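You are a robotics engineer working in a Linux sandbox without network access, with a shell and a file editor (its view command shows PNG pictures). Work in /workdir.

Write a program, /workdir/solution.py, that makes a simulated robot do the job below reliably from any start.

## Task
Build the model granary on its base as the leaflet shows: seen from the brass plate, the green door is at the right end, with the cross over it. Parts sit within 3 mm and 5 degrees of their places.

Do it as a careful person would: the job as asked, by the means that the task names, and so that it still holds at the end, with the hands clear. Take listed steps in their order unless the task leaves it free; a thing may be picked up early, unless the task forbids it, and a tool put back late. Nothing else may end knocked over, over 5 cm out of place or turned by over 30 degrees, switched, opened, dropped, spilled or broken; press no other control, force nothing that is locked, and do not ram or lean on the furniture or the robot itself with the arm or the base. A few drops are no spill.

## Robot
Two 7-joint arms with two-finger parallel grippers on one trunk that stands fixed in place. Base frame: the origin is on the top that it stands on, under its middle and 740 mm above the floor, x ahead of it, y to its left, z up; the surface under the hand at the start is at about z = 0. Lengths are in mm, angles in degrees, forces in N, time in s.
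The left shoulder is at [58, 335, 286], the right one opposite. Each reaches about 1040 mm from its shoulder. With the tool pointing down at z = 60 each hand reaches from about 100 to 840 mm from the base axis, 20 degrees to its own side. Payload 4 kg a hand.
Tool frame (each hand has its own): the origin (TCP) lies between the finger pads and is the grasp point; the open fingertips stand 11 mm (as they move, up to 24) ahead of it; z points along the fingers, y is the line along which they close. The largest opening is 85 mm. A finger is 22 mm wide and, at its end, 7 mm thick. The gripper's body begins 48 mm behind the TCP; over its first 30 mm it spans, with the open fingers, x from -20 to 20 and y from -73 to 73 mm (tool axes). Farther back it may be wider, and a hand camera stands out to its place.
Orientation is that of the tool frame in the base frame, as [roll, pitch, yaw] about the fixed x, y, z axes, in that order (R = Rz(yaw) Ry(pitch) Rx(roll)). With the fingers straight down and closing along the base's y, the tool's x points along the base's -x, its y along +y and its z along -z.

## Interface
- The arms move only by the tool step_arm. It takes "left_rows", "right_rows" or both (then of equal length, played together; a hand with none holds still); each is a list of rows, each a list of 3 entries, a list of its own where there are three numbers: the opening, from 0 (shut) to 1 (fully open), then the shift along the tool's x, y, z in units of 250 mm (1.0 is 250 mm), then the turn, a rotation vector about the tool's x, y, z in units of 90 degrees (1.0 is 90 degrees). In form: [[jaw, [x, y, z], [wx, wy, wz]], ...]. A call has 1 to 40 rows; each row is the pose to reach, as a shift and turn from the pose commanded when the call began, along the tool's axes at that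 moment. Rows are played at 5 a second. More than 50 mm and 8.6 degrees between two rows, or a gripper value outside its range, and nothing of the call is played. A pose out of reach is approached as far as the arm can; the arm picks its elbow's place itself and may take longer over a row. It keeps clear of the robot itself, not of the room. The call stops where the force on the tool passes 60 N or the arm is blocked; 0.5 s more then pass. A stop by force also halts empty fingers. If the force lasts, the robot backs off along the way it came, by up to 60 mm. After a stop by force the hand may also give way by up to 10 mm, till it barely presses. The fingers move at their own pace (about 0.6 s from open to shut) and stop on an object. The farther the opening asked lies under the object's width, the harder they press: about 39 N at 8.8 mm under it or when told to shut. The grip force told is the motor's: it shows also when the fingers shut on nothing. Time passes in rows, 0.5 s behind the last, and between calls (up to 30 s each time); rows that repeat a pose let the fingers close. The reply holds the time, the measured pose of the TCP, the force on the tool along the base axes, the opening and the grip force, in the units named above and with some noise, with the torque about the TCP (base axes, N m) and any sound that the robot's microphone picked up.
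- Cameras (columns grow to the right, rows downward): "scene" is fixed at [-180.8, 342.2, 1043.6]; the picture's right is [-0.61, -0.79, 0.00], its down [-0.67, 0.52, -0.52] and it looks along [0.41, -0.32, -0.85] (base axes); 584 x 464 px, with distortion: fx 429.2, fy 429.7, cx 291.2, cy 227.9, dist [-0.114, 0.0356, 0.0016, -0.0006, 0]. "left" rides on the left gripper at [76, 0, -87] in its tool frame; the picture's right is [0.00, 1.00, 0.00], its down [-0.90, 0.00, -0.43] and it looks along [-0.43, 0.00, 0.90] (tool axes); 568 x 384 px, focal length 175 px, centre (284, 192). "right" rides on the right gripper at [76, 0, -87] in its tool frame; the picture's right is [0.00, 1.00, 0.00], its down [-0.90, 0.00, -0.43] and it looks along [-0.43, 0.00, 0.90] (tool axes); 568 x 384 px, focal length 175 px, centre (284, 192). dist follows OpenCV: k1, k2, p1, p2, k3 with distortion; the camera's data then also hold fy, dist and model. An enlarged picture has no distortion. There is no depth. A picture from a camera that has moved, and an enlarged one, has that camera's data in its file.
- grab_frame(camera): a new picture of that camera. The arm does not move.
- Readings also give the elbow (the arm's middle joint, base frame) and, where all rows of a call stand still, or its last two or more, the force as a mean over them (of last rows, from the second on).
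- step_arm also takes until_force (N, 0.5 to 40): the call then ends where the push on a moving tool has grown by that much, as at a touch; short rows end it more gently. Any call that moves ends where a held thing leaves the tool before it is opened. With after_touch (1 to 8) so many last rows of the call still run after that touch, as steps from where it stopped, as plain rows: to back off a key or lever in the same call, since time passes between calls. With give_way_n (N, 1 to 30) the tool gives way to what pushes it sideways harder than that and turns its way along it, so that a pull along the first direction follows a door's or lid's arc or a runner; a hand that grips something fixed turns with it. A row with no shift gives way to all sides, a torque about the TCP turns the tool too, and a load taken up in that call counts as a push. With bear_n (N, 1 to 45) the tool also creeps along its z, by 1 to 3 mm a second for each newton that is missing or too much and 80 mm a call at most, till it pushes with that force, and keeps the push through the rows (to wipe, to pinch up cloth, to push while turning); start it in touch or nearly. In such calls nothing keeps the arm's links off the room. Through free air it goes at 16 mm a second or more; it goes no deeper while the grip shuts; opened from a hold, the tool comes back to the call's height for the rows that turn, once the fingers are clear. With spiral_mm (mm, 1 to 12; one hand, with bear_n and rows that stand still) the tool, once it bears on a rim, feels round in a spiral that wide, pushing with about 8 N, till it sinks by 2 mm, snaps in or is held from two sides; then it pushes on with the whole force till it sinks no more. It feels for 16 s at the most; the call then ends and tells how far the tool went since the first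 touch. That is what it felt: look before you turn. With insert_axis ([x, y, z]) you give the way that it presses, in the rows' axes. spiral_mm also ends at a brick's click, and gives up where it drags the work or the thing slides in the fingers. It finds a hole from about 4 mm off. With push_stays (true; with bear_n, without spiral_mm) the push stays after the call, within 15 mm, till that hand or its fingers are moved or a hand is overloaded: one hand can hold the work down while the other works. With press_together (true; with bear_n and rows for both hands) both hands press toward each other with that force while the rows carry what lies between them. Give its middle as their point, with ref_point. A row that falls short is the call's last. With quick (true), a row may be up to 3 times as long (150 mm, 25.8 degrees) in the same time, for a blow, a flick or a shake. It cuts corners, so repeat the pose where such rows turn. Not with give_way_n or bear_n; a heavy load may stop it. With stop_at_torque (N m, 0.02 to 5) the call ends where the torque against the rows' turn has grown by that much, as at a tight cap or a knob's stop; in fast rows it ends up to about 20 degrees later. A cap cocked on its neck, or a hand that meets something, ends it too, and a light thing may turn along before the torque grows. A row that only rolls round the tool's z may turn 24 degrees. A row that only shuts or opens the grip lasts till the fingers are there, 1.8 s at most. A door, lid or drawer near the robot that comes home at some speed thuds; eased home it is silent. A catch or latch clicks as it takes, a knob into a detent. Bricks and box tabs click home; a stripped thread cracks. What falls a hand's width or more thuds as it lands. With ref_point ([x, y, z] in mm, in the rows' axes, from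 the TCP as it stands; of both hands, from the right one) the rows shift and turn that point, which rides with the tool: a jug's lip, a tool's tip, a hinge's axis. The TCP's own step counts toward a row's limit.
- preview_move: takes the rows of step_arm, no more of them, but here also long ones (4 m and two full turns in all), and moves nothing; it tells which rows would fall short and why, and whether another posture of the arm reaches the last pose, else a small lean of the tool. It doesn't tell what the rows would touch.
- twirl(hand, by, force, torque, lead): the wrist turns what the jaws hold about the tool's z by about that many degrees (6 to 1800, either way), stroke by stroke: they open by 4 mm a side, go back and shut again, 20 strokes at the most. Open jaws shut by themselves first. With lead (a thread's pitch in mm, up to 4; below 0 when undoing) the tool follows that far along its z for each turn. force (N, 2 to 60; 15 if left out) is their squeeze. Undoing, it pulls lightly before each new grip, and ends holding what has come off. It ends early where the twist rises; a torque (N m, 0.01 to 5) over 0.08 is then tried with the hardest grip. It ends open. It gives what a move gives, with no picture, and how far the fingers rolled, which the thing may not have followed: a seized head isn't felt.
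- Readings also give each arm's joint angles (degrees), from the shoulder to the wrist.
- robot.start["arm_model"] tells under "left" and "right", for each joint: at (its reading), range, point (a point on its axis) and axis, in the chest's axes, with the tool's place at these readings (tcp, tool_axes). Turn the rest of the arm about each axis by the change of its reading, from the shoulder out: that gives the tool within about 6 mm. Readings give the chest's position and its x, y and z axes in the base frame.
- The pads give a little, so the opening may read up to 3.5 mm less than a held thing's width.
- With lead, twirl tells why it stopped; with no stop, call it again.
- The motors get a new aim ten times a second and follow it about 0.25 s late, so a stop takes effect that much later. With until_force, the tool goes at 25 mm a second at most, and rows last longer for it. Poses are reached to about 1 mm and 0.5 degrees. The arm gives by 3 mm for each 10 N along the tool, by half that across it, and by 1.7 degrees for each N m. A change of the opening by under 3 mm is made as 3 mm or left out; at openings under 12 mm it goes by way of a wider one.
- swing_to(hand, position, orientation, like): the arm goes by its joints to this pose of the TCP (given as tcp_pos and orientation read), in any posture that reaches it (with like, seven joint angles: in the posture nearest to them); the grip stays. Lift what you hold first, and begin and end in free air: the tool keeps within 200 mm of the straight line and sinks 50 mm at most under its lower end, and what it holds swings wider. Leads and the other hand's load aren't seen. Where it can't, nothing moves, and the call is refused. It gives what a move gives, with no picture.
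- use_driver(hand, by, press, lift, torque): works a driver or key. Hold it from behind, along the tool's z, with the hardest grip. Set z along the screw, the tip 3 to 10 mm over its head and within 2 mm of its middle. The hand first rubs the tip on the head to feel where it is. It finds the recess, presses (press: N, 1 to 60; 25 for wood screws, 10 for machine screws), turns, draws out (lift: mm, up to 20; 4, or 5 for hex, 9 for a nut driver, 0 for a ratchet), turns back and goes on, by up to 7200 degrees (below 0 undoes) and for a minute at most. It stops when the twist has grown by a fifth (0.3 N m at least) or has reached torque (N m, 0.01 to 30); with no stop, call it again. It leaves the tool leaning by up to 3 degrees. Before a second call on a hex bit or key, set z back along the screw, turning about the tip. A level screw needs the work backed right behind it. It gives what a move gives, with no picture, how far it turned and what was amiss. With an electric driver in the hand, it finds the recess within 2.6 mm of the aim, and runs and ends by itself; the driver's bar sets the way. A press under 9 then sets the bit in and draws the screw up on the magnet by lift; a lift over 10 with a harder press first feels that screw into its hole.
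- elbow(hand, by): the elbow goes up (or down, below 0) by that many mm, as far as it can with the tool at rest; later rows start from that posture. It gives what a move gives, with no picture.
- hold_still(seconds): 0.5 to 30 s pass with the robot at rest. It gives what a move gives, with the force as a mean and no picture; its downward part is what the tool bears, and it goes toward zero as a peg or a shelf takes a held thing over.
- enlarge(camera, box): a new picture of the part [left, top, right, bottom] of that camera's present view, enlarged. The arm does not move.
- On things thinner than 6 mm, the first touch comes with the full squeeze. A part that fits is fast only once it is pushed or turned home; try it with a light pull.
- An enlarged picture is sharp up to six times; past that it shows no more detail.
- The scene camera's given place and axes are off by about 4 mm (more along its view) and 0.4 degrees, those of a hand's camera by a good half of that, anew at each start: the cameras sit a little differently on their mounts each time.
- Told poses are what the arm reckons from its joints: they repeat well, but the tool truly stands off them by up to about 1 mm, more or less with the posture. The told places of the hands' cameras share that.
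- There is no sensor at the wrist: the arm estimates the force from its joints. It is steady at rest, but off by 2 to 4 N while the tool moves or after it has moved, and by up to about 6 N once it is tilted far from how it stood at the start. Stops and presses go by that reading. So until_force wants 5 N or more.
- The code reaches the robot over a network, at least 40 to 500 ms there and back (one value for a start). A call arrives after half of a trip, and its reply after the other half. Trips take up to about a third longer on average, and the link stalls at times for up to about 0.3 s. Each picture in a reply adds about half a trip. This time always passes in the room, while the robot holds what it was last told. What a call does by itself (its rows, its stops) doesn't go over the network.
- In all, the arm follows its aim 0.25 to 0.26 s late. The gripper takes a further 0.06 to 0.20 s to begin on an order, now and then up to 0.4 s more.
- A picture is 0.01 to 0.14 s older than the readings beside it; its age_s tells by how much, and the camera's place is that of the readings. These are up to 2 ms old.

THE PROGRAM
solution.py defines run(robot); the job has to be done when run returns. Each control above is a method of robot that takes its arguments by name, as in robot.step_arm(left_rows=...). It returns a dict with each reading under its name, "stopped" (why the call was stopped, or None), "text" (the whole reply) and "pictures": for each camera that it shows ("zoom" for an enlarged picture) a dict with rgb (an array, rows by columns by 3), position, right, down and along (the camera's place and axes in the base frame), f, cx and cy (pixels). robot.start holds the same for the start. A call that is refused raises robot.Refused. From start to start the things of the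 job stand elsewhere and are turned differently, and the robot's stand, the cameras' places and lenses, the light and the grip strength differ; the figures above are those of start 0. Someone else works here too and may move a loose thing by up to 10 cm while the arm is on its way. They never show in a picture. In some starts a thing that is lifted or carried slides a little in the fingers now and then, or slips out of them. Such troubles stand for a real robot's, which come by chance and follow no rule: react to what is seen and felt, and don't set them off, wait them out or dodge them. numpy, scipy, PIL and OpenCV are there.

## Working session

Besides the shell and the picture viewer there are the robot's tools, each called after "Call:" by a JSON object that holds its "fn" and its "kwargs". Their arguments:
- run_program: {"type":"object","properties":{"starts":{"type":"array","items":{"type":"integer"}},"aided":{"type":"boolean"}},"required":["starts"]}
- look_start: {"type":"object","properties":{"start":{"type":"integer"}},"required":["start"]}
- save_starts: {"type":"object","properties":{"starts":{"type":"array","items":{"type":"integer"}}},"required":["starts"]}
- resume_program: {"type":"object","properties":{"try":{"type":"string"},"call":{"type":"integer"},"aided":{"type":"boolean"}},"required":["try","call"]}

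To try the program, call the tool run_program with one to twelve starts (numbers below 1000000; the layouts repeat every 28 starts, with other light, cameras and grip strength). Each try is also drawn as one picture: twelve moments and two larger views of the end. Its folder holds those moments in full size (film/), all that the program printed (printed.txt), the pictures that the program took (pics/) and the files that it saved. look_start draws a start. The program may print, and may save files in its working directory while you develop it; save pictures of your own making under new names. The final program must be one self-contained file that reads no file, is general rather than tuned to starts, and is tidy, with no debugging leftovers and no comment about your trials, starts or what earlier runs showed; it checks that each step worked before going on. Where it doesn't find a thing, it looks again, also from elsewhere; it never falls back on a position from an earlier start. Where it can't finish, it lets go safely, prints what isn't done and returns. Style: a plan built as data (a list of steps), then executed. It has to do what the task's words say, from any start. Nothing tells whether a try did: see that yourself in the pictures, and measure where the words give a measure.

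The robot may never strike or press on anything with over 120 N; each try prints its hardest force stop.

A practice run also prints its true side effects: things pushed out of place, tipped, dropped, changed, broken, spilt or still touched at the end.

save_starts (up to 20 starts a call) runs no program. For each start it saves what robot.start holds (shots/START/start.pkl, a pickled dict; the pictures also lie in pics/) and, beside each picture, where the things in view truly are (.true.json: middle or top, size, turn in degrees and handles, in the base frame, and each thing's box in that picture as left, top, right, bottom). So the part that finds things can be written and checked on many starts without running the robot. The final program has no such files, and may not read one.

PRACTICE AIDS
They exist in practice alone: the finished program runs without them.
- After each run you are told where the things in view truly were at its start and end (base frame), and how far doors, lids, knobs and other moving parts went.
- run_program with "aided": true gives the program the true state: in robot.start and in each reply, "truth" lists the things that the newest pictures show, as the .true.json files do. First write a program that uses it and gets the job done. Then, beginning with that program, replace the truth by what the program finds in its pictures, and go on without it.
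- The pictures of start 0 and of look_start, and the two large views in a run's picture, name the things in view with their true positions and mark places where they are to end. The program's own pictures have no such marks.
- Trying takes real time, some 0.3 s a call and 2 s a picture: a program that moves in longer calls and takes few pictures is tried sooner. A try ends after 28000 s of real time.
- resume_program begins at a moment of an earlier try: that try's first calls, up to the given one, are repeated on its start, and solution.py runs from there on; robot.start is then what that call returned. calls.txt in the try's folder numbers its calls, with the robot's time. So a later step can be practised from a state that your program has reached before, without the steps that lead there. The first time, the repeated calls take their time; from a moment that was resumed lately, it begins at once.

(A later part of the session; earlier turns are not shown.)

```bash
cd /workdir; cat src/d_fit.py src/e_table.py src/f_arm.py
```

```text
# ---------------------------------------------------------------- pictures and fitting shapes to them

class View:
    """A picture with its camera's pose (x right, y down, z ahead) and whatever of the robot is in the way."""

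    def __init__(self, picture, mount=np.eye(4), screens=()):
        self.rgb, self.focus = picture["rgb"], picture["f"]
        self.centre = np.array([picture["cx"], picture["cy"]]) - 0.5
        self.size = np.array(self.rgb.shape[1::-1])
        self.lens = np.array([[self.focus, 0.0, self.centre[0]], [0.0, self.focus, self.centre[1]], [0.0, 0.0, 1.0]])
        if "dist" in picture:
            self.rgb = cv2.undistort(self.rgb, self.lens, np.array(picture["dist"]))
        self.told = shift(*picture["position"])
        self.told[:3, :3] = Rotation.from_matrix(np.column_stack([picture[key] for key in ("right", "down", "along")])).as_matrix()
        self.remount(mount)
        self.screens = list(screens)
        self.tint = self.paints = self._smooth = None

    def remount(self, mount):
        self.pose = self.told @ mount
        self.eye = self.pose[:3, 3]

    def project(self, points):
        local = (points - self.eye) @ self.pose[:3, :3]
        return self.centre + self.focus * local[..., :2] / np.maximum(local[..., 2:], 1e-3)

    def shows(self, pixels, margin=0):
        return ((pixels >= margin) & (pixels <= self.size - 1 - margin)).all(-1)

    def silhouette(self, bodies):
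        """The pixels that the bodies cover."""
        mask = np.zeros(self.size[::-1], np.uint8)
        for shape, pose in bodies:
            middle = (carry(pose, shape.centre) - self.eye) @ self.pose[:3, :3]
            slack = shape.radius * np.hypot(self.focus, self.size.max() + np.abs(self.centre).max())
            if np.any(np.abs(self.focus * middle[:2] + (self.centre - self.size / 2) * middle[2]) > self.size / 2 * middle[2] + slack):
                continue
            for solid in shape.solids:
                ends = carry(pose, solid.edges[:, :2])
                depth = (ends - self.eye) @ self.pose[:3, 2] - 15.0
                ends, depth = ends[depth.max(1) > 0], depth[depth.max(1) > 0]
                if len(ends):
                    behind = np.minimum(depth, 0.0) / np.minimum(depth - depth[:, ::-1], -1e-9)
                    pixels = self.project(ends + behind[..., None] * (ends[:, ::-1] - ends)).reshape(-1, 2)
                    cv2.fillConvexPoly(mask, cv2.convexHull(np.round(pixels * 4).astype(np.int32)), 1, shift=2)
        return mask > 0

    def colours(self, pixels):
        if self._smooth is None:
            self._smooth = cv2.GaussianBlur(self.rgb.astype(np.float32), (0, 0), 0.7)
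        flat = pixels.reshape(len(pixels), -1, 2).astype(np.float32)
        found = cv2.remap(self._smooth, flat, None, cv2.INTER_LINEAR, borderMode=cv2.BORDER_REPLICATE)
        return found.reshape(pixels.shape[:-1] + (3,))


Trace = namedtuple("Trace", "points pixels normals levers contrast scale")
Fit = namedtuple("Fit", "pose support count")


def edge_points(body, view, others, pitch):
    """Points on those edges of a body that the view shows, and the stretch of edge that each stands for."""
    shape, pose = body
    ends, normals = carry(pose, shape.edges[:, :2]), shape.edges[:, 2:] @ pose[:3, :3].T
    facing = np.einsum("ekj,ej->ek", normals, unit(view.eye - ends.mean(1)))
    sharp = np.einsum("ej,ej->e", normals[:, 0], normals[:, 1])
    sharp = (sharp < 0.8) | (sharp > 0.99999)
    ends = ends[(facing.max(1) > 0.08) & sharp | (facing.max(1) > 0) & (facing.min(1) <= 0) & ~sharp]
    ends = ends[((ends - view.eye) @ view.pose[:3, 2] > 20).all(1)]
    lengths = np.linalg.norm(np.diff(view.project(ends), axis=1)[:, 0], axis=1)
    counts = np.where(lengths > 1.0, np.clip(np.round(lengths / pitch), 1, 300), 0).astype(int)
    edge = np.repeat(np.arange(len(ends)), counts)
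    stretch = (ends[edge, 1] - ends[edge, 0]) / counts[edge, None]
    points = ends[edge, 0] + stretch * (np.arange(len(edge)) - (np.cumsum(counts) - counts)[edge] + 0.5)[:, None]
    keep = view.shows(view.project(points), 3)
    keep[keep] = ~hidden(view.eye, points[keep], [body, *others, *view.screens])
    return points[keep], stretch[keep]


def trace(body, view, others, reach, pitch):
    """The contrast across a body's edges, out to reach pixels, and how a move of the body shifts each edge."""
    points, stretch = edge_points(body, view, others, pitch)
    if not len(points):
        return None
    pixels = view.project(points)
    along = view.project(points + stretch / 2) - view.project(points - stretch / 2)
    normals = unit(along) @ np.array([[0.0, 1.0], [-1.0, 0.0]])
    across = np.arange(-reach - 1, reach + 2)[:, None, None] * normals[:, None, None]
    strips = pixels[:, None, None] + across + np.linspace(-0.4, 0.4, 5)[:, None] * along[:, None, None]
    profile = view.colours(strips).mean(2)
    contrast = np.linalg.norm(profile[:, 2:] - profile[:, :-2], axis=2) / (0.02 * profile[:, 1:-1].mean(2) + 2.0)
    pull = np.stack([((view.project(points + 0.01 * axis) - pixels) * normals).sum(1) / 0.01 for axis in np.eye(3)], 1)
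    levers = np.hstack([pull, np.radians(np.cross(points - body.pose[:3, 3], pull))])
    return Trace(points, pixels, normals, levers, contrast, np.linalg.norm(pull, axis=1))


def traces(body, views, others, reach, pitch=7.0):
    found = [one for one in (trace(body, view, others, reach, pitch) for view in views) if one]
    return Trace(*map(np.concatenate, zip(*found))) if found else None


def edginess(contrast):
    """From 0 for grain to 1 for a plain edge."""
    return contrast ** 2 / (contrast ** 2 + 9.0)


def nearest_edges(found):
    """For each point, the offset in pixels of the edge that suits it best, and how plain that edge is."""
    contrast = found.contrast
    reach = contrast.shape[1] // 2
    before, middle, after = contrast[:, :-2], contrast[:, 1:-1], contrast[:, 2:]
    offsets = np.arange(1 - reach, reach)
    merit = np.where((middle >= before) & (middle > after), edginess(middle), 0.0)
    rows, best = np.arange(len(merit)), (merit * np.exp(-(offsets / reach) ** 2 * 1.5)).argmax(1)
    before, middle, after = before[rows, best], middle[rows, best], after[rows, best]
    fraction = np.clip((after - before) / np.maximum(2 * (2 * middle - before - after), 1e-6), -0.5, 0.5)
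    return offsets[best] + fraction, merit[rows, best]


def search(body, views, others, axes):
    """The best pose within the moves spanned by the columns of axes, by random trials on a blurred edge score."""
    dice = np.random.default_rng(0)
    pose = body.pose
    for share in (1.0, 0.35):
        probe = traces(Body(body.shape, pose), views, others, 1, 14.0)
        if probe is None:
            break
        reach = int(np.clip(np.percentile(np.abs(probe.levers @ axes).sum(1), 80) * share, 4, 90))
        found = traces(Body(body.shape, pose), views, others, reach, max(7.0, len(probe.points) / 25.0))
        merit = edginess(found.contrast)
        merit = merit * (found.contrast >= ndimage.maximum_filter1d(found.contrast, 3, axis=1))
        merit = ndimage.maximum_filter1d(merit, 1 + 2 * (reach // 20), axis=1)
        merit = np.pad(ndimage.gaussian_filter1d(merit, 0.6 + reach / 25, axis=1), ((0, 0), (1, 1)))
        levers = (found.levers @ axes).astype(np.float32)
        rows = np.arange(len(merit)) * merit.shape[1]
        trials = dice.uniform(-share, share, (4000, axes.shape[1]))
        trials[0] = 0.0
        for spread in (0.12, 0.05, 0.02, 0.0):
            places = np.clip(trials.astype(np.float32) @ levers.T + (reach + 1.5), 0, 2 * reach + 2).astype(int)
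            scores = merit.ravel()[places + rows].mean(1) * (1.0 - 0.05 * (trials ** 2).mean(1))
            best = trials[np.argsort(-scores)[:20]]
            trials = np.vstack([best, best.repeat(40, 0) + dice.normal(0, spread * share, (800, axes.shape[1]))])
        pose = nudge(pose, axes @ best[0])
    return pose


def solve(levers, offsets, merit, strayed, tolerance):
    """The step that takes up most of the offsets, heeding neither stray ones nor moves that they leave open."""
    step = np.zeros(len(strayed))
    for _ in range(6):
        weighted = levers.T * merit / (1.0 + ((offsets - levers @ step) / tolerance) ** 2) ** 2 / 4.0
        step = np.linalg.solve(weighted @ levers + np.eye(len(step)), weighted @ offsets - strayed)
    return step


def settle(body, views, others, axes, prior):
    """The pose that lays the body's edges on the nearest ones in the views, staying loosely near the prior."""
    pose, support, count = body.pose, 0.0, 0
    for reach in (6, 4, 3):
        found = traces(Body(body.shape, pose), views, others, reach)
        if found is None:
            return Fit(pose, 0.0, 0)
        offsets, merit = nearest_edges(found)
        levers = found.levers @ axes
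        strayed = np.linalg.lstsq(axes, offset(prior, pose), rcond=None)[0]
        step = solve(levers, offsets, merit, strayed, reach / 4)
        pose = nudge(pose, axes @ step)
        support, count = np.mean(merit * np.exp(-((offsets - levers @ step) / 1.5) ** 2)), len(merit)
    return Fit(pose, support, count)


def freedom(slack, frame=np.eye(4)):
    """Moves of the given sizes along and about a frame's axes, as columns; a size of zero leaves one out."""
    return (np.kron(np.eye(2), frame[:3, :3]) * slack)[:, np.array(slack) > 0]


def fit(body, views, others, wide, fine):
    """Search for a body within the wide moves, then settle it with the fine ones."""
    pose = body.pose if wide is None else search(body, views, others, wide)
    return settle(Body(body.shape, pose), views, others, fine, body.pose)


def calibrate(views, bodies):
    """How one camera sits on its mount, from its views of bodies that stand on the table."""
    poses, mount = [body.pose for body in bodies], np.zeros(6)
    sliding = freedom((4.0, 4.0, 0.0, 0.0, 0.0, 2.0))
    slack = np.array([3.0, 3.0, 5.0, 0.3, 0.3, 0.3])
    for reach in (18, 14, 12, 10, 8, 6, 5, 4, 3, 3):
        for view in views:
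            view.remount(nudge(np.eye(4), mount))
        placed = [Body(body.shape, pose) for body, pose in zip(bodies, poses)]
        levers, offsets, merits = [np.zeros((0, 6 + 3 * len(bodies)))], [[]], [[]]
        for view, (k, body) in itertools.product(views, enumerate(placed)):
            found = trace(body, view, placed[:k] + placed[k + 1:], reach, 14.0)
            if found:
                pull, rows = found.levers[:, :3], np.zeros((len(found.points), levers[0].shape[1]))
                rows[:, :6] = -np.hstack([pull, np.radians(np.cross(found.points - view.eye, pull))]) @ freedom(slack, view.pose)
                rows[:, 6 + 3 * k:9 + 3 * k] = found.levers @ sliding
                for collected, values in zip((levers, offsets, merits), (rows, *nearest_edges(found))):
                    collected.append(values)
        strayed = np.concatenate([mount / slack, np.zeros(3 * len(bodies))])
        step = solve(*map(np.concatenate, (levers, offsets, merits)), strayed, reach / 4)
        mount = mount + step[:6] * slack
        poses = [nudge(pose, sliding @ move) for pose, move in zip(poses, step[6:].reshape(-1, 3))]
    return nudge(np.eye(4), mount)


# ---------------------------------------------------------------- the table top

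class Grid:
    """Square cells over a part of the table, as the pixels of a map: x along its rows, y down its columns."""

    def __init__(self, low, high, cell):
        self.low, self.cell = np.array(low, float), cell
        self.size = tuple(int(count) for count in np.ceil((np.array(high) - low) / cell))
        self.points = np.stack(np.meshgrid(*map(np.arange, self.size)), -1) * cell + self.low

    def rectify(self, view, image, level):
        """The view's image laid on the plane at that height; zero where it shows nothing."""
        plane = np.array([[self.cell, 0, self.low[0]], [0, self.cell, self.low[1]], [0, 0, level], [0, 0, 1]])
        mapping = view.lens @ inverse(view.pose)[:3] @ plane
        flat = cv2.warpPerspective(image, mapping, self.size, flags=cv2.INTER_LINEAR | cv2.WARP_INVERSE_MAP)
        flat[np.add.outer(mapping[2, 1] * np.arange(self.size[1]), mapping[2, 0] * np.arange(self.size[0])) < -mapping[2, 2]] = 0
        return flat


def tints(view):
    """How much greener than red, and than blue, each pixel is."""
    logs = np.log(cv2.GaussianBlur(view.rgb.astype(np.float32), (0, 0), 0.8) + 6.0)
    return logs[..., 1] - logs[..., 0], logs[..., 1] - logs[..., 2]


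def table_tint(views):
    """The tints of the green table top in one camera's views."""
    red, blue = np.concatenate([np.reshape(tints(view), (2, -1)) for view in views], axis=1)
    counts, bounds = np.histogram(red, 40, (0.1, 0.5))
    green = np.abs(red - bounds[ndimage.gaussian_filter1d(counts, 2.0, mode="constant").argmax()]) < 0.05
    return np.median(red[green]), np.median(blue[green])


def table_outline(views):
    """The corners of the rectangle round all the table top that the views show."""
    grid = Grid((-1000, -1600), (1800, 1600), 8.0)
    green = np.zeros(grid.size[::-1], bool)
    for view in views:
        mask = ndimage.binary_opening(tints(view)[0] > table_tint([view])[0] - 0.09, iterations=2)
        green |= grid.rectify(view, mask.astype(np.float32), 0.0) > 0.5
    labels, count = ndimage.label(ndimage.binary_closing(ndimage.binary_opening(green, iterations=2), iterations=5))
    if not count:
        raise Trouble("the table is not in view")
    points = grid.points[labels == 1 + np.bincount(labels.ravel())[1:].argmax()]
    return cv2.boxPoints(cv2.minAreaRect(points.astype(np.float32))).astype(float)


# ---------------------------------------------------------------- one arm

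UPPER_ARM, FOREARM, FULL_REACH = 421.0, 314.5, 728.0


def between(start, end, step):
    """Poses along the straight way from one pose to another, the last included."""
    move = offset(start, end)
    count = int(max(1, np.ceil(np.linalg.norm(move[:3]) / step), np.ceil(np.linalg.norm(move[3:]) / 7.0)))
    return [nudge(start, move * k / count) for k in range(1, count + 1)]


class Arm:
    """Moves one hand, and takes its pictures."""

    def __init__(self, robot, name):
        self.robot, self.name = robot, name
        model = robot.start["arm_model"][name]
        self.shoulder = np.array([*model["point"][0][:2], model["point"][1][2]]) + robot.start["chest position"]
        self.side = np.sign(self.shoulder[1])
        self.column = Shape([loft(*(circle(98, z, *self.shoulder[:2], 12) for z in (0, 335)))])
        self.mount = np.eye(4)
        self.tint = self.load = self.held = self.grasp = None
        self.shunned = []
        self.read(robot.start)
        self.aim, self.jaw = self.pose, min(self.width, OPENING)
        self.lens = inverse(self.pose) @ View(robot.start["pictures"][name]).told

    def read(self, reply):
        self.pose = shift(*reply[self.name + "_tcp_pos"])
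        self.pose[:3, :3] = Rotation.from_euler("xyz", reply[self.name + "_orientation"], degrees=True).as_matrix()
        self.width = reply[self.name + "_gripper_width"]
        self.squeeze = reply[self.name + "_finger_force"]
        self.force = np.array(reply[self.name + "_ft_force"])
        self.joints = np.array(reply[self.name + "_joint angles"])
        self.elbow = np.array(reply[self.name + "_elbow"])

    def rows(self, poses):
        rows, spin = [], np.zeros(3)
        for pose in poses:
            move = offset(np.eye(4), inverse(self.aim) @ pose)
            spin = min((move[3:] + 360.0 * k * unit(move[3:]) for k in (0, -1, 1)), key=lambda s: np.linalg.norm(s - spin))
            rows.append([self.jaw / OPENING, (move[:3] / 250).tolist(), (spin / 90).tolist()])
        return {self.name + "_rows": rows}

    def can_follow(self, poses):
        """Whether the robot's own preview finds the poses in reach and clear of itself."""
        try:
            reply = self.robot.preview_move(**self.rows(poses))
        except self.robot.Refused:
            return False
        return not any("short" in key for key in reply)

    def follow(self, poses, **options):
        """Play the poses as rows; returns why the arm stopped early, if it did."""
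        while poses:
            count = next((k for k, pose in enumerate(poses[:40]) if apart(self.aim, pose)[1] > 120.0), 40)
            part, poses = poses[:count], poses[count:]
            reply = self.robot.step_arm(**self.rows(part), **options)
            self.read(reply)
            distance, angle = apart(self.pose, part[-1])
            stopped = reply["stopped"] or ("fell short" if distance > 4.0 or angle > 2.0 else None)
            self.aim = self.pose if stopped or options.get("bear_n") else part[-1]
            self.watch_load(stopped)
            if stopped:
                return stopped
        return None

    def watch_load(self, stopped):
        """Keep up with where the held part is, and notice if it has gone."""
        if self.load:
            part = self.load
            part.pose = self.pose @ self.held
            if self.width < self.grasp.width - 4.0 or "left the tool" in (stopped or ""):
                self.load = None
                raise Lost(part, "slipped out of the fingers")

    def move(self, goal, step=40.0, **options):
        return self.follow(between(self.aim, goal, step), **options)

    def home_in(self, goal, step=8.0):
        """Move to a pose, and take up what the readings then show to be left."""
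        for _ in range(5):
            self.move(goal, step)
            error = offset(self.pose, goal)
            if np.abs(error[:2] @ self.level_axes()).max() < 0.55 and np.abs(error[3:]).max() < 0.45:
                return
            self.aim = self.pose

    def level_axes(self):
        """The line of closing and the one across it, on the table's plane."""
        return turn(z=bearing(self.pose[:, 1]))[:2, :2]

    def set_jaw(self, width):
        self.jaw = float(np.clip(width, 0.0, OPENING))
        self.follow([self.aim])

    def unwind(self):
        """At rest, bring the elbow back over the line from shoulder to wrist and the shoulder to the middle of its range."""
        like = [-self.side * self.polar(self.aim)[1], 0.0, 0.0, 100.0, 0.0, 80.0, 0.0]
        place = dict(position=self.aim[:3, 3].tolist(), orientation=Rotation.from_matrix(self.aim[:3, :3]).as_euler("xyz", degrees=True).tolist())
        for control, arguments in ((self.robot.elbow, dict(by=150.0)), (self.robot.swing_to, dict(place, like=like))):
            if abs(self.joints[2]) > 25.0:
                try:
                    self.read(control(hand=self.name, **arguments))
                except self.robot.Refused:
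                    continue
                self.aim = self.pose
                self.watch_load(None)

    def raise_elbow(self):
        """Bring the elbow back over the line from shoulder to wrist."""
        try:
            self.read(self.robot.elbow(hand=self.name, by=150.0))
        except self.robot.Refused:
            return
        self.aim = self.pose

    def polar(self, pose):
        """A pose about the shoulder: radius, azimuth, height, the tool's lean (two) and its spin from mid range."""
        reach = pose[:2, 3] - self.shoulder[:2]
        local = turn(z=-bearing(reach)) @ pose
        axis = np.cross(-UP, local[:3, 2])
        lean = unit(axis) * np.degrees(np.arctan2(np.linalg.norm(axis), -local[2, 2]))
        spin = bearing((turn(*-lean) @ local)[:3, 0])
        return np.array([np.linalg.norm(reach), bearing(reach), pose[2, 3], lean[0], lean[1], spin])

    def cartesian(self, polar):
        radius, azimuth, height, lean_x, lean_y, spin = polar
        foot = shift(*self.shoulder[:2]) @ turn(z=azimuth) @ shift(radius, 0.0, height)
        return foot @ turn(lean_x, lean_y) @ turn(z=spin + 180.0) @ DOWN

    def polar_now(self):
        polar = self.polar(self.aim)
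        wound = -self.side * (self.joints[6] + self.joints[4] * np.cos(np.radians(self.joints[5])))
        polar[5] = wound + wrap(polar[5] - wound)
        return polar

    def arc(self, start, end):
        """Poses from one polar pose to another, the last included."""
        change = end - start
        length = np.linalg.norm([change[0], np.radians(change[1]) * max(start[0], end[0]), change[2]])
        angle = np.linalg.norm(change[3:5]) + abs(change[5] + change[1]) + 0.3 * abs(change[1])
        count = int(np.ceil(max(length / 42.0, angle / 7.5)))
        return [self.cartesian(start + change * k / count) for k in range(1, count + 1)]

    def raised(self, polar, height):
        """The polar pose at another height, drawn in as far as the arm's reach asks."""
        polar = np.array([polar[0], polar[1], height, *polar[3:]])
        while polar[0] > 400.0 and np.linalg.norm(carry(self.cartesian(polar), -WRIST * UP) - self.shoulder) > FULL_REACH - 3.0:
            polar[0] -= 5.0
        return polar

    def postures(self, poses):
        """For tool poses: how awkward the best posture is (0 is easy, infinite is none), and where its elbow lies."""
        poses = np.asarray(poses)[:, None]
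        tool = poses[..., :3, 2]
        reach = poses[..., :3, 3] - WRIST * tool - self.shoulder
        span = np.linalg.norm(reach, axis=-1, keepdims=True)
        ahead = reach / span
        side = unit(np.cross(UP, ahead))
        out = np.minimum((span ** 2 + UPPER_ARM ** 2 - FOREARM ** 2) / (2 * span), UPPER_ARM - 0.1)
        swivel = np.radians(np.arange(-60.0, 61.0, 10.0))[:, None]
        elbow = out * ahead + np.sqrt(UPPER_ARM ** 2 - out ** 2) * (np.cos(swivel) * np.cross(ahead, side) + np.sin(swivel) * side)
        fore = unit(reach - elbow)
        hinge, wrist = unit(np.cross(elbow, fore)), unit(np.cross(fore, tool))
        cosines = [(hinge * wrist).sum(-1), (fore * tool).sum(-1), -(wrist * poses[..., :3, 1]).sum(-1)]
        roll, bend, spin = np.degrees(np.arccos(np.clip(cosines, -1, 1)))
        span = span[..., 0]
        cost = (swivel[:, 0] / 1.2) ** 2 + (roll / 120.0) ** 2
        for excess in ((20.0 - bend) / 15.0, (bend - 100.0) / 12.0, (spin - 135.0) / 25.0, (span - 700.0) / 28.0, (275.0 - span) / 23.0):
            cost += np.maximum(excess, 0.0) ** 2
        cost[(roll > 160.0) | (bend > 113.0) | (spin > 168.0) | (span < 252.0) | (span > FULL_REACH)] = np.inf
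        return cost.min(1), self.shoulder + elbow[np.arange(len(cost)), cost.argmin(1)]

    def links(self, pose, elbow):
        """The arm from the table to the wrist."""
        pieces = [self.column.corners, strut(self.shoulder, elbow, 120), strut(elbow, carry(pose, -WRIST * UP), 110)]
        return Body(Shape(pieces), np.eye(4))

    def hand(self, pose, width):
        """The gripper at a pose, with what it holds."""
        bodies = [Body(shape, pose) for shape in gripper(width)]
        return bodies + ([Body(self.load.shape, pose @ self.held)] if self.load else [])

    def view_from(self, pose):
        """A blank view with the tool at a pose, to tell what it would show."""
        axes = dict(zip(("right", "down", "along", "position"), (pose @ self.lens)[:3].T))
        blank = dict(axes, rgb=np.zeros((384, 568, 3), np.uint8), f=175.3, cx=284.0, cy=192.0)
        return View(blank, self.mount, self.hand(pose, self.width))

    def enlarge(self, box_):
        reply = self.robot.enlarge(camera=self.name, box=[float(side) for side in box_])
        view = View(reply["pictures"]["zoom"], self.mount)
        self.pose = view.told @ inverse(self.lens)
        view.screens = self.hand(self.pose, self.width)
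        view.tint = self.tint
        return view

    def photograph(self, points):
        """A picture enlarged as far as it can be with the points in it."""
        whole = self.view_from(self.pose)
        pixels = np.clip(whole.project(points), 0, whole.size)
        half = whole.size / 2 * np.clip((np.ptp(pixels, axis=0) / whole.size).max(), 1 / 6, 1.0)
        middle = np.clip((pixels.min(0) + pixels.max(0)) / 2, half, whole.size - half)
        return self.enlarge([*(middle - half), *(middle + half)])
```

```bash
cd /workdir; cat src/g_find.py src/h_cell.py
```

```text
# ---------------------------------------------------------------- finding things on the table

LEVELS = (3.0, 9.0, 15.0, 27.0, 43.0, 56.0, 68.0)
PAINTS = ("table", "red", "wood", "grey")


def paints(view):
    """For each pixel, how much it looks like each of PAINTS."""
    if view.paints is None:
        red, blue = np.subtract(tints(view), np.reshape(view.tint, (2, 1, 1)), dtype=np.float32)
        table, brick = np.clip((red + 0.17) / 0.1, 0, 1), np.clip((-0.47 - red) / 0.12, 0, 1)
        wood = np.clip(blue / 0.1, 0, 1) * (1 - table - brick)
        view.paints = np.dstack([table, brick, wood, 1 - table - brick - wood])
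    return view.paints


def unexplained(view, known, table):
    """The view's paints, with nothing said where it looks past the table or at a known body."""
    covered = ndimage.binary_dilation(view.silhouette([*known, *view.screens]), iterations=3)
    return paints(view) * (view.silhouette([table]) & ~covered)[..., None]


def evidence(images, views, grid):
    """For each of PAINTS, level and cell: how well the views agree that there is such paint."""
    seen = np.array([sum(grid.rectify(view, image, level) for view, image in zip(views, images)) for level in LEVELS])
    table, red, wood, grey = np.moveaxis(seen / (seen.sum(-1, keepdims=True) + 0.7), -1, 0)
    return np.array([np.minimum(2.5 * table, 1.0), red - 3 * table, wood + 0.5 * (grey + red) - 3 * table,
                     grey + 0.3 * wood - 3 * table])


def template(kind, rest):
    """Probes in and closely round a resting thing, as rows of x, y, level, paint and weight."""
    things = [(kind, rest)] + [(part, rest @ place) for part, place in kind.cargo]
    corners = np.vstack([carry(pose, part.shape.corners) for part, pose in things])
    dice = np.random.default_rng(0)
    levels = dice.integers(0, np.searchsorted(LEVELS, corners[:, 2].max()), 8000)
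    points = np.column_stack([dice.uniform(corners.min(0)[:2] - 10, corners.max(0)[:2] + 10, (8000, 2)), np.take(LEVELS, levels)])
    distances = np.array([part.shape.distance(carry(inverse(pose), points)) for part, pose in things])
    paint = np.take([PAINTS.index(part.paint) for part, _ in things], distances.argmin(0))
    outside = np.min([part.shape.distance(carry(inverse(pose), points - drop * UP))
                      for part, pose in things for drop in (-20, -10, 0, 10, 20)], axis=0)
    inside, halo = np.flatnonzero(distances.min(0) < -0.7)[:130], np.flatnonzero((outside > 3.5) & (outside < 10))[:110]
    return np.vstack([np.column_stack([points[inside, :2], levels[inside], paint[inside], np.full(len(inside), 0.6 / len(inside))]),
                      np.column_stack([points[halo, :2], levels[halo], 0 * halo, np.full(len(halo), 0.4 / len(halo))])])


def likely_poses(kind, rest, maps, grid, count):
    """The places where the evidence suits a thing that rests in this way, the best first."""
    probes = template(kind, rest)
    middle = probes[probes[:, 3] > 0, :2].mean(0)
    probes[:, :2] -= middle
    extent = np.abs(probes[:, :2]).max()
    pad = int(1.5 * extent / grid.cell) + 6
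    padded = np.pad(maps.astype(np.float32), ((0, 0), (0, 0), (pad, pad), (pad, pad)))
    layers = np.ravel_multi_index((probes[:, 3].astype(int), probes[:, 2].astype(int), pad, pad), padded.shape)

    def scores(cells, yaw):
        steps = np.round(carry(turn(z=yaw), probes[:, :3])[:, :2] / grid.cell).astype(int)
        return padded.ravel()[(cells @ [1, padded.shape[3]])[:, None] + (layers + steps @ [1, padded.shape[3]])] @ probes[:, 4]

    stride = 1 if extent < 60 else 3
    used = np.unique(probes[probes[:, 3] > 0, 2]).astype(int)
    cells = np.argwhere(maps[1:, used, ::stride, ::stride].max((0, 1)) > 0.3)[:, ::-1] * stride
    span = 360.0 / len(kind.symmetries) if rest[2, 2] > 0.99 else 360.0
    yaws = np.arange(0.0, span, 15.0 if extent < 60 else 5.0)
    table = np.array([scores(cells, yaw) for yaw in yaws])
    found = []
    while len(found) < count and table.size and table.max() > 0.3:
        k, cell = np.unravel_index(table.argmax(), table.shape)
        found.append(shift(*(grid.low + cells[cell] * grid.cell)) @ turn(z=yaws[k]) @ shift(*-middle) @ rest)
        table[:, np.linalg.norm(cells - cells[cell], axis=1) * grid.cell < max(18.0, extent / 2)] = 0.0
    return found


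def likeness(body, views, images):
    """How well a body's silhouette covers one unexplained patch in the views: 1 for a perfect match."""
    hit = missed = 0.0
    for view, image in zip(views, images):
        pixels = view.project(carry(body.pose, body.shape.corners))
        if view.shows(pixels).any():
            low, high = np.maximum(pixels.min(0) - 8, 0).astype(int), (pixels.max(0) + 9).astype(int)
            window = np.s_[low[1]:high[1], low[0]:high[0]]
            inside, table, thing = view.silhouette([body])[window], image[window][..., 0], image[window][..., 1:].sum(-1)
            core = ndimage.binary_erosion(inside)
            ring = ndimage.binary_dilation(inside, iterations=6) & ~ndimage.binary_dilation(inside, iterations=2)
            hit += thing[inside].sum()
            missed += 3 * table[core].sum() + 1.5 * thing[ring].sum()
    return hit / (hit + missed + 100.0)


def overlap(body, others):
    """Whether a body reaches well into one of the others."""
    points = carry(body.pose, body.shape.skin(5.0))
    return any(min(clearance(points, [other], 0.0), clearance(carry(other.pose, other.shape.skin(5.0)), [body], 0.0))
               < -2.0 - 0.04 * body.shape.radius for other in others)


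def recognise(wanted, views, known, table, least):
    """Those of the wanted kinds of thing that the views show beside the known bodies, at least so plainly."""
    grid = Grid(table.shape.corners.min(0)[:2], table.shape.corners.max(0)[:2], 2.5)
    images = [unexplained(view, known, table) for view in views]
    maps = evidence(images, views, grid)
    guesses = []
    for kind in dict.fromkeys(wanted):
        for rest in kind.rests:
            upright = rest is kind.rests[0]
            wide = ((4, 4, 0, 0, 0, 20) if kind.small else (12, 12, 0, 0, 0, 5)) if upright else (6, 6, 3, 15, 15, 15)
            fine = (4, 4, 0, 0, 0, 10 if kind.small else 3) if upright else (3, 3, 3, 10, 10, 10)
            for pose in likely_poses(kind, rest, maps, grid, 2 + upright * wanted.count(kind)):
                near = [view for view in views if view.shows(view.project(carry(pose, kind.shape.corners))).any()]
                cargo = [Body(part.shape, pose @ place) for part, place in kind.cargo]
                found = fit(Body(kind.shape, pose), near, known + cargo, freedom(wide), freedom(fine))
                quality = found.support * likeness(Body(kind.shape, found.pose), views, images) - 0.05 * (not upright)
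                if quality > least:
                    guesses.append((quality, kind, found.pose))
    wanted, accepted = list(wanted), []
    for _, kind, pose in sorted(guesses, key=lambda guess: -guess[0]):
        if kind in wanted and not overlap(Body(kind.shape, pose), known + [thing.body for thing in accepted]):
            wanted.remove(kind)
            accepted.append(Thing(kind, pose))
    return accepted


def panel_contrast(panel, pose, views, bodies):
    """How much a panel's tint stands out from the face round it, and how many pixels of it tell so."""
    normal = pose[:3, :3] @ panel.normal
    inner, outer = (carry(pose, points) for points in (panel.inner, panel.outer))
    contrast = area = 0.0
    for view in views:
        sight = view.eye - inner.mean(0)
        seen = [points[view.shows(view.project(points), 2) & ~hidden(view.eye, points, bodies + view.screens)] for points in (inner, outer)]
        if unit(sight) @ normal > 0.2 and min(map(len, seen)) > 4:
            logs = [np.log(view.colours(view.project(points)) + 6.0) for points in seen]
            pixels = panel.area * len(seen[0]) / len(inner) * (unit(sight) @ normal) * view.focus ** 2 / (sight @ sight)
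            contrast += pixels * (np.median(logs[0], axis=0) - np.median(logs[1], axis=0)) @ panel.hue
            area += pixels
    return contrast / (area + 1e-9), area


# ---------------------------------------------------------------- the table with both arms over it

LARGE = (BASE, ROOF, FLOOR, WALL_RACK, LEAFLET, TRAY, GABLE_RACK)
SMALL = (PILLAR,) * 6 + (CAPSTONE,) * 6 + (CROSS, PINNACLE)
SURVEY_HEIGHT = 335.0

Obstacles = namedtuple("Obstacles", "bodies cloud tall")


class Cell:
    """Knows where things are, and moves the arms between them."""

    def __init__(self, robot):
        self.arms = [Arm(robot, name) for name in ("left", "right")]
        self.things = []
        self.corners = table_outline([View(picture) for picture in robot.start["pictures"].values()])
        self.top = Body(Shape([np.array([[x, y, z] for x, y in self.corners for z in (-1.0, 0.0)])]), np.eye(4))
        middles = (self.corners + np.roll(self.corners, 1, 0)) / 2
        self.outward = unit(middles - self.corners.mean(0))
        self.rims = (middles * self.outward).sum(1)
        half_widths = np.linalg.norm(middles - self.corners.mean(0), axis=1)
        self.long_sides = half_widths < half_widths.mean()
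        self.set_bounds(self.long_sides & (self.rims > 200.0))

    def set_bounds(self, walls):
        """Keep the arms inside those of the table's edges where a wall may stand, and near its ends."""
        self.bounds = self.rims + np.where(walls, -25.0, np.where(self.long_sides, 400.0, 90.0))
        self.rests = {}
        for arm in self.arms:
            poses = [arm.cartesian([290.0, arm.side * azimuth, 350.0, 0.0, 0.0, 0.0]) for azimuth in range(70, -31, -10)]
            self.rests[arm] = next((pose for pose in poses if self.within_bounds(carry(pose, gripper(OPENING)[1].corners), 15.0)), poses[-1])

    def within_bounds(self, points, margin=0.0):
        return (points[..., :2] @ self.outward.T + margin < self.bounds).all()

    def on_table(self, points, margin=0.0):
        return (points[..., :2] @ self.outward.T + margin < self.rims).all(-1)

    def other(self, arm):
        return self.arms[1 - self.arms.index(arm)]

    def bodies(self, *without):
        return [Body(MAST, np.eye(4))] + [thing.body for thing in self.things if thing not in without and not thing.lost]

    def obstacles(self, arm, *without, now=False):
        """What an arm must keep off, the other one being at rest or where it is now."""
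        other = self.other(arm)
        rest = other.aim if now else self.rests[other]
        idle = [other.links(rest, other.postures([rest])[1][0]), Body(gripper(OPENING)[1], rest), Body(CAMERA_CASE, rest)]
        bodies = self.bodies(arm.load, *without) + idle + [Body(arm.column, np.eye(4))]
        cloud = np.vstack([carry(pose, shape.skin(5.0 if shape.radius < 160 else 14.0)) for shape, pose in bodies])
        return Obstacles(bodies, cloud[cloud[:, 2] > 1.0], [body for body in bodies[:-1] if body.shape.radius > 160])

    def room(self, arm, pose, hand, obstacles, enough):
        """How near the hand comes to the obstacles, up to enough; below zero if the arm cannot be there."""
        (strain,), (elbow,) = arm.postures([pose])
        forearm = np.linspace(elbow, carry(pose, -WRIST * UP), 5)
        hand = hand + [Body(CAMERA_CASE, pose)]
        corners = np.vstack([carry(body.pose, body.shape.corners) for body in hand])
        if not (np.isfinite(strain) and self.within_bounds(corners) and self.within_bounds(forearm, 40.0)):
            return -1.0
        if clearance(forearm, obstacles.tall, 70.0) < 70.0 or min(lowest(hand[1]), lowest(hand[-1])) < 6.0:
            return -1.0
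        low, high = corners.min(0) - enough, corners.max(0) + enough
        cloud = obstacles.cloud[obstacles.cloud[:, 2] > low[2]]
        least = clearance(cloud[((cloud > low) & (cloud < high)).all(1)], hand, enough)
        return clearance(corners, obstacles.bodies, least) if 0.0 < least < min(enough, 8.0) else least

    def detours(self, arm, start, end):
        """Polar poses to pass on the way: up, in towards the shoulder, round it, out and down; the plainest first."""
        far, top = max(start[0], end[0]), max(start[2], end[2])
        ways = itertools.product((0.0, 35.0, 70.0, 120.0, 180.0, 260.0), [far] + [radius for radius in (520.0, 400.0, 290.0) if radius < far])
        for lift, radius in sorted(ways, key=lambda way: way[0] + 1.2 * (far - way[1])):
            high = [arm.raised(polar, top + lift) for polar in (start, end)]
            yield [high[0], *(np.array([min(polar[0], radius), *polar[1:]]) for polar in high), high[1]]
        dice = np.random.default_rng(0)
        for _ in range(120):
            high = [arm.raised(polar, max(polar[2], dice.choice([0.0, polar[2] + 35.0, polar[2] + 100.0, 320.0]))) for polar in (start, end)]
            via = arm.raised([dice.uniform(190.0, 480.0), 0.0, 0.0, 0.0, 0.0, dice.choice([0.0, start[5], end[5]])], dice.uniform(130.0, 380.0))
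            yield [high[0], *(np.array([via[0], polar[1] + dice.normal(0.0, 15.0), *via[2:]]) for polar in (start, end)), high[1]]

    def routes(self, arm, goal):
        """Free ways to a pose, as lists of poses; those that keep well clear of everything come first."""
        start, end = arm.polar_now(), arm.polar(goal)
        obstacles = self.obstacles(arm, now=True)

        @functools.cache
        def room(*polar):
            pose = arm.cartesian(polar)
            hand = arm.hand(pose, arm.width)
            return min(*map(lowest, hand), self.room(arm, pose, hand, obstacles, 22.0))

        def clear(poses, margin):
            for polar in (arm.polar(pose).round(3) for pose in poses[len(poses) // 2::-1] + poses[len(poses) // 2:]):
                needs = [room(*one) - 3.0 + 0.06 * max(apart(arm.cartesian(one), arm.cartesian(polar))[0] - 60.0, 0.0) for one in (start, end)]
                if room(*polar) < min(margin, *needs):
                    return False
            return True

        for margin, count in ((22.0, 24), (10.0, None)):
            for vias in itertools.islice(self.detours(arm, start, end), count):
                legs = [arm.arc(a, b) for a, b in itertools.pairwise([start, *vias, end])]
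                if all(clear(leg, margin) for leg in legs):
                    yield [pose for leg in legs for pose in leg + leg[-1:]][:-1]

    def follow_route(self, arm, goal, onward):
        """Take the first route that the robot can follow, also on to the onward poses; tells whether it got there."""
        for path in itertools.islice(self.routes(arm, goal), 8):
            if not path or arm.can_follow(path[::-max(2, len(path) // 18)][::-1] + onward):
                if not arm.follow(path):
                    return True
                arm.move(shift(z=30.0) @ arm.aim)
                break
        return False

    def travel(self, arm, goal, *onward):
        self.park(self.other(arm))
        if abs(arm.joints[2]) > 80.0 and apart(arm.aim, goal)[0] > 200.0:
            self.park(arm)
        if not self.follow_route(arm, goal, list(onward)):
            if next(self.routes(arm, goal), None) is not None:
                self.park(arm)
            if not self.follow_route(arm, goal, list(onward)):
                arm.shunned.append(goal)
                raise Trouble(f"the {arm.name} arm finds no way to {goal[:3, 3].round()}")

    def at_rest(self, arm):
        return max(apart(arm.aim, self.rests[arm])) < 5.0

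    def park(self, arm):
        if not (self.at_rest(arm) or any(self.follow_route(arm, self.rests[arm], []) for _ in range(2))):
            raise Trouble(f"the {arm.name} arm finds no way back")
        arm.unwind()

    def stations(self, points, count):
        """Arms and poses, clear above everything, from which the points are all seen from several sides."""
        choices = []
        for arm in self.arms:
            obstacles = self.obstacles(arm)
            rings = ((270.0, 12.0), (300.0, -5.0), (430.0, 0.0), (580.0, 0.0), (760.0, -25.0))
            for (radius, lean), azimuth, spin in itertools.product(rings, range(-75, 106, 20), (0.0, -80.0, 80.0)):
                pose = arm.cartesian([radius, arm.side * azimuth, SURVEY_HEIGHT, 0.0, lean, spin])
                if pose[1, 3] * arm.side > -60.0 and pose[0, 3] > 0.0:
                    view = arm.view_from(pose)
                    pixels, steepness = view.project(points), -unit(points - view.eye)[:, 2]
                    seen = view.shows(pixels, 25) & (pixels[:, 1] < 205)
                    if seen.any() and self.room(arm, pose, view.screens, obstacles, 30.0) >= 30.0:
                        seen &= ~hidden(view.eye, points, obstacles.tall + [Body(arm.column, np.eye(4))])
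                        choices.append((arm, pose, seen * np.clip((steepness - 0.5) / 0.25, 0, 1), view.eye))
        sights, eyes = (np.array([choice[k] for choice in choices]) for k in (2, 3))
        chosen, covered, fresh = [], np.zeros(len(points)), np.ones(len(choices))
        for _ in range(min(count, len(choices))):
            best = np.argmax(fresh * (sights @ 0.5 ** covered))
            chosen.append(choices[best][:2])
            covered += sights[best]
            fresh *= np.clip(np.linalg.norm(eyes - eyes[best], axis=1) / 160.0, 0, 1)
        return chosen

    def look_round(self, points, count):
        """Wide pictures of the points from several stations, as lists by arm."""
        views = {arm: [] for arm in self.arms}
        stations = self.stations(points, count)
        while stations:
            def effort(k):
                arm, pose = stations[k]
                change = (arm.polar(pose) - arm.polar_now()) * [1.0, 8.0, 1.0, 5.0, 5.0, 5.0]
                return np.linalg.norm(change) + 5000.0 * self.at_rest(arm)

            arm, pose = stations.pop(min(range(len(stations)), key=effort))
            try:
                self.travel(arm, pose)
            except Trouble:
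                continue
            for half, shown in zip(([0, 20, 284, 212], [284, 20, 568, 212]), (np.less, np.greater)):
                if shown(arm.view_from(pose).project(points)[:, 0], 284).any():
                    views[arm].append(self.screened(arm.enlarge(half)))
        return views

    def spots(self, spacing):
        """Points all over that part of the table which the arms reach."""
        points = Grid(self.corners.min(0), self.corners.max(0), spacing).points.reshape(-1, 2)
        points = np.column_stack([points, np.zeros(len(points))])
        nearest = np.min([np.linalg.norm(points[:, :2] - arm.shoulder[:2], axis=1) for arm in self.arms], axis=0)
        return points[self.on_table(points, 20.0) & (nearest < 1040.0) & (nearest > 60.0) & (points[:, 0] > -40.0)]

    def screened(self, view):
        """The view, knowing where both arms may be in its way."""
        for arm in self.arms:
            view.screens.append(arm.links(arm.pose, arm.elbow))
            if np.linalg.norm(view.eye - arm.pose[:3, 3]) > 150.0:
                view.screens += arm.hand(arm.pose, arm.width) + [Body(CAMERA_CASE, arm.pose)]
        return view

    def first_survey(self):
        """Look over the whole table with both hands; returns each arm's views."""
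        for arm in self.arms:
            start = arm.polar_now()
            high = arm.raised(start, max(start[2], SURVEY_HEIGHT))
            arm.follow(arm.arc(start, high) + arm.arc(high, high * [1, 1, 1, 0, 0, 0]))
            arm.raise_elbow()
        return self.look_round(self.spots(40.0), 15)

    def forget_all(self):
        """Begin with the whole kit, none of it found yet."""
        self.things = [Thing(kind, np.eye(4)) for kind in LARGE + SMALL]
        for carrier in list(self.things):
            for kind, place in carrier.kind.cargo:
                self.things.append(Thing(kind, place))
                self.things[-1].carrier, self.things[-1].sunk = carrier, RACK_DEPTH
            self.mark(carrier, lost=True)

    def riders(self, thing):
        return [rider for rider in self.things if rider.carrier is thing]

    def mark(self, thing, lost):
        for one in [thing] + self.riders(thing):
            one.lost = lost

    def identify(self, views, kinds, least):
        """Note where the views show lost things of the given kinds."""
        wanted = [thing for thing in self.things if thing.lost and thing.carrier is None and thing.kind in kinds]
        known = self.bodies() + [Body(arm.column, np.eye(4)) for arm in self.arms]
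        for found in recognise([thing.kind for thing in wanted], views, known, self.top, least) if wanted else ():
            thing = next(thing for thing in wanted if thing.lost and thing.kind is found.kind)
            halves = [found.pose, found.pose @ turn(z=180.0)]
            self.relocate(thing, min(halves, key=lambda pose: apart(pose, thing.pose)[1]))
            self.mark(thing, lost=False)

    def of_kind(self, kind):
        return [thing for thing in self.things if thing.kind is kind and not thing.lost]

    def identify_all(self, views, small=True):
        for kind in LARGE:
            self.identify(views, [kind], 0.12)
        for least in (0.5, 0.42, 0.34, 0.26, 0.15) * small:
            self.identify(views, SMALL, least)

    def take_stock(self, by_arm):
        """Calibrate the hand cameras on the large things, then find everything."""
        views = sum(by_arm.values(), [])
        for arm, own in by_arm.items():
            arm.tint = table_tint(own)
            for view in own:
                view.tint = arm.tint
        for small in (False, True):
            self.forget_all()
            self.identify_all(views, small)
            for arm, own in by_arm.items():
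                arm.mount = calibrate(own, [thing.body for thing in self.things if thing.kind is not LEAFLET and not thing.lost])
                for view in own:
                    view.remount(arm.mount)

    def with_panel(self, panel, choices, views):
        """Which of the choices, each a thing and a pose for it, has the panel; looks again if the views do not tell."""
        for _ in range(3):
            votes = []
            for thing, pose in choices:
                contrast, pixels = panel_contrast(panel, pose, views, self.bodies(thing))
                votes.append(np.clip(contrast - 0.18, -0.2, 0.2) * min(pixels, 200.0))
            if np.ptp(votes) > 8.0:
                return choices[np.argmax(votes)]
            ahead = np.vstack([carry(pose, panel.outer + 40.0 * panel.normal) for _, pose in choices])
            views = views + sum(self.look_round(ahead, 5).values(), [])
        raise Trouble(f"the {panel.name} is not to be seen")

    def orient(self, views):
        """Tell the base's front by its plate, the door gable by its door, and the wall's side by the leaflet."""
        for leaflet in self.of_kind(LEAFLET):
            nearness = np.where(self.long_sides, self.rims - self.outward @ leaflet.pose[:2, 3], np.inf)
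            self.set_bounds(nearness == nearness.min())
        if not (self.of_kind(BASE) and self.of_kind(GABLE_RACK)):
            raise Trouble("the base or the gables are not to be found")
        base, pose = self.with_panel(BRASS_PLATE, [(base, base.pose @ turn(z=yaw)) for base in self.of_kind(BASE) for yaw in (0, 180)], views)
        base.pose, base.place = pose, np.eye(4)
        gable, _ = self.with_panel(GREEN_DOOR, [(gable, gable.pose) for gable in self.of_kind(PLAIN_GABLE)], views)
        gable.kind, gable.shape = DOOR_GABLE, DOOR_GABLE.shape

    def relocate(self, thing, pose):
        """Note a thing's new pose; whatever it carries goes with it."""
        for rider in self.riders(thing):
            rider.pose = pose @ inverse(thing.pose) @ rider.pose
        thing.pose = pose

    def review(self, views):
        """Count as lost whatever the views should show plainly and do not."""
        loads = [arm.load for arm in self.arms]
        for thing in self.things:
            if not (thing.lost or thing in loads or thing.kind is LEAFLET):
                found = fit(thing.body, views, self.bodies(thing, *loads), None, freedom((2, 2, 1, 0, 0, 1)))
                if found.count > 25 and found.support < 0.25:
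                    thing.carrier = None
                    self.mark(thing, lost=True)

    def search(self, thing):
        """Look for a lost thing, first round where it was and then farther off."""
        self.mark(thing, lost=True)
        spots = self.spots(30.0)
        for radius, count in ((110.0, 4), (250.0, 6), (2000.0, 15)):
            near = np.linalg.norm(spots[:, :2] - thing.pose[:2, 3], axis=1) < radius + thing.shape.radius
            views = sum(self.look_round(spots[near], count).values(), [])
            self.review(views)
            self.identify_all(views)
            if not thing.lost:
                return
        raise Trouble(f"the {thing.kind.name} is nowhere to be seen")
```

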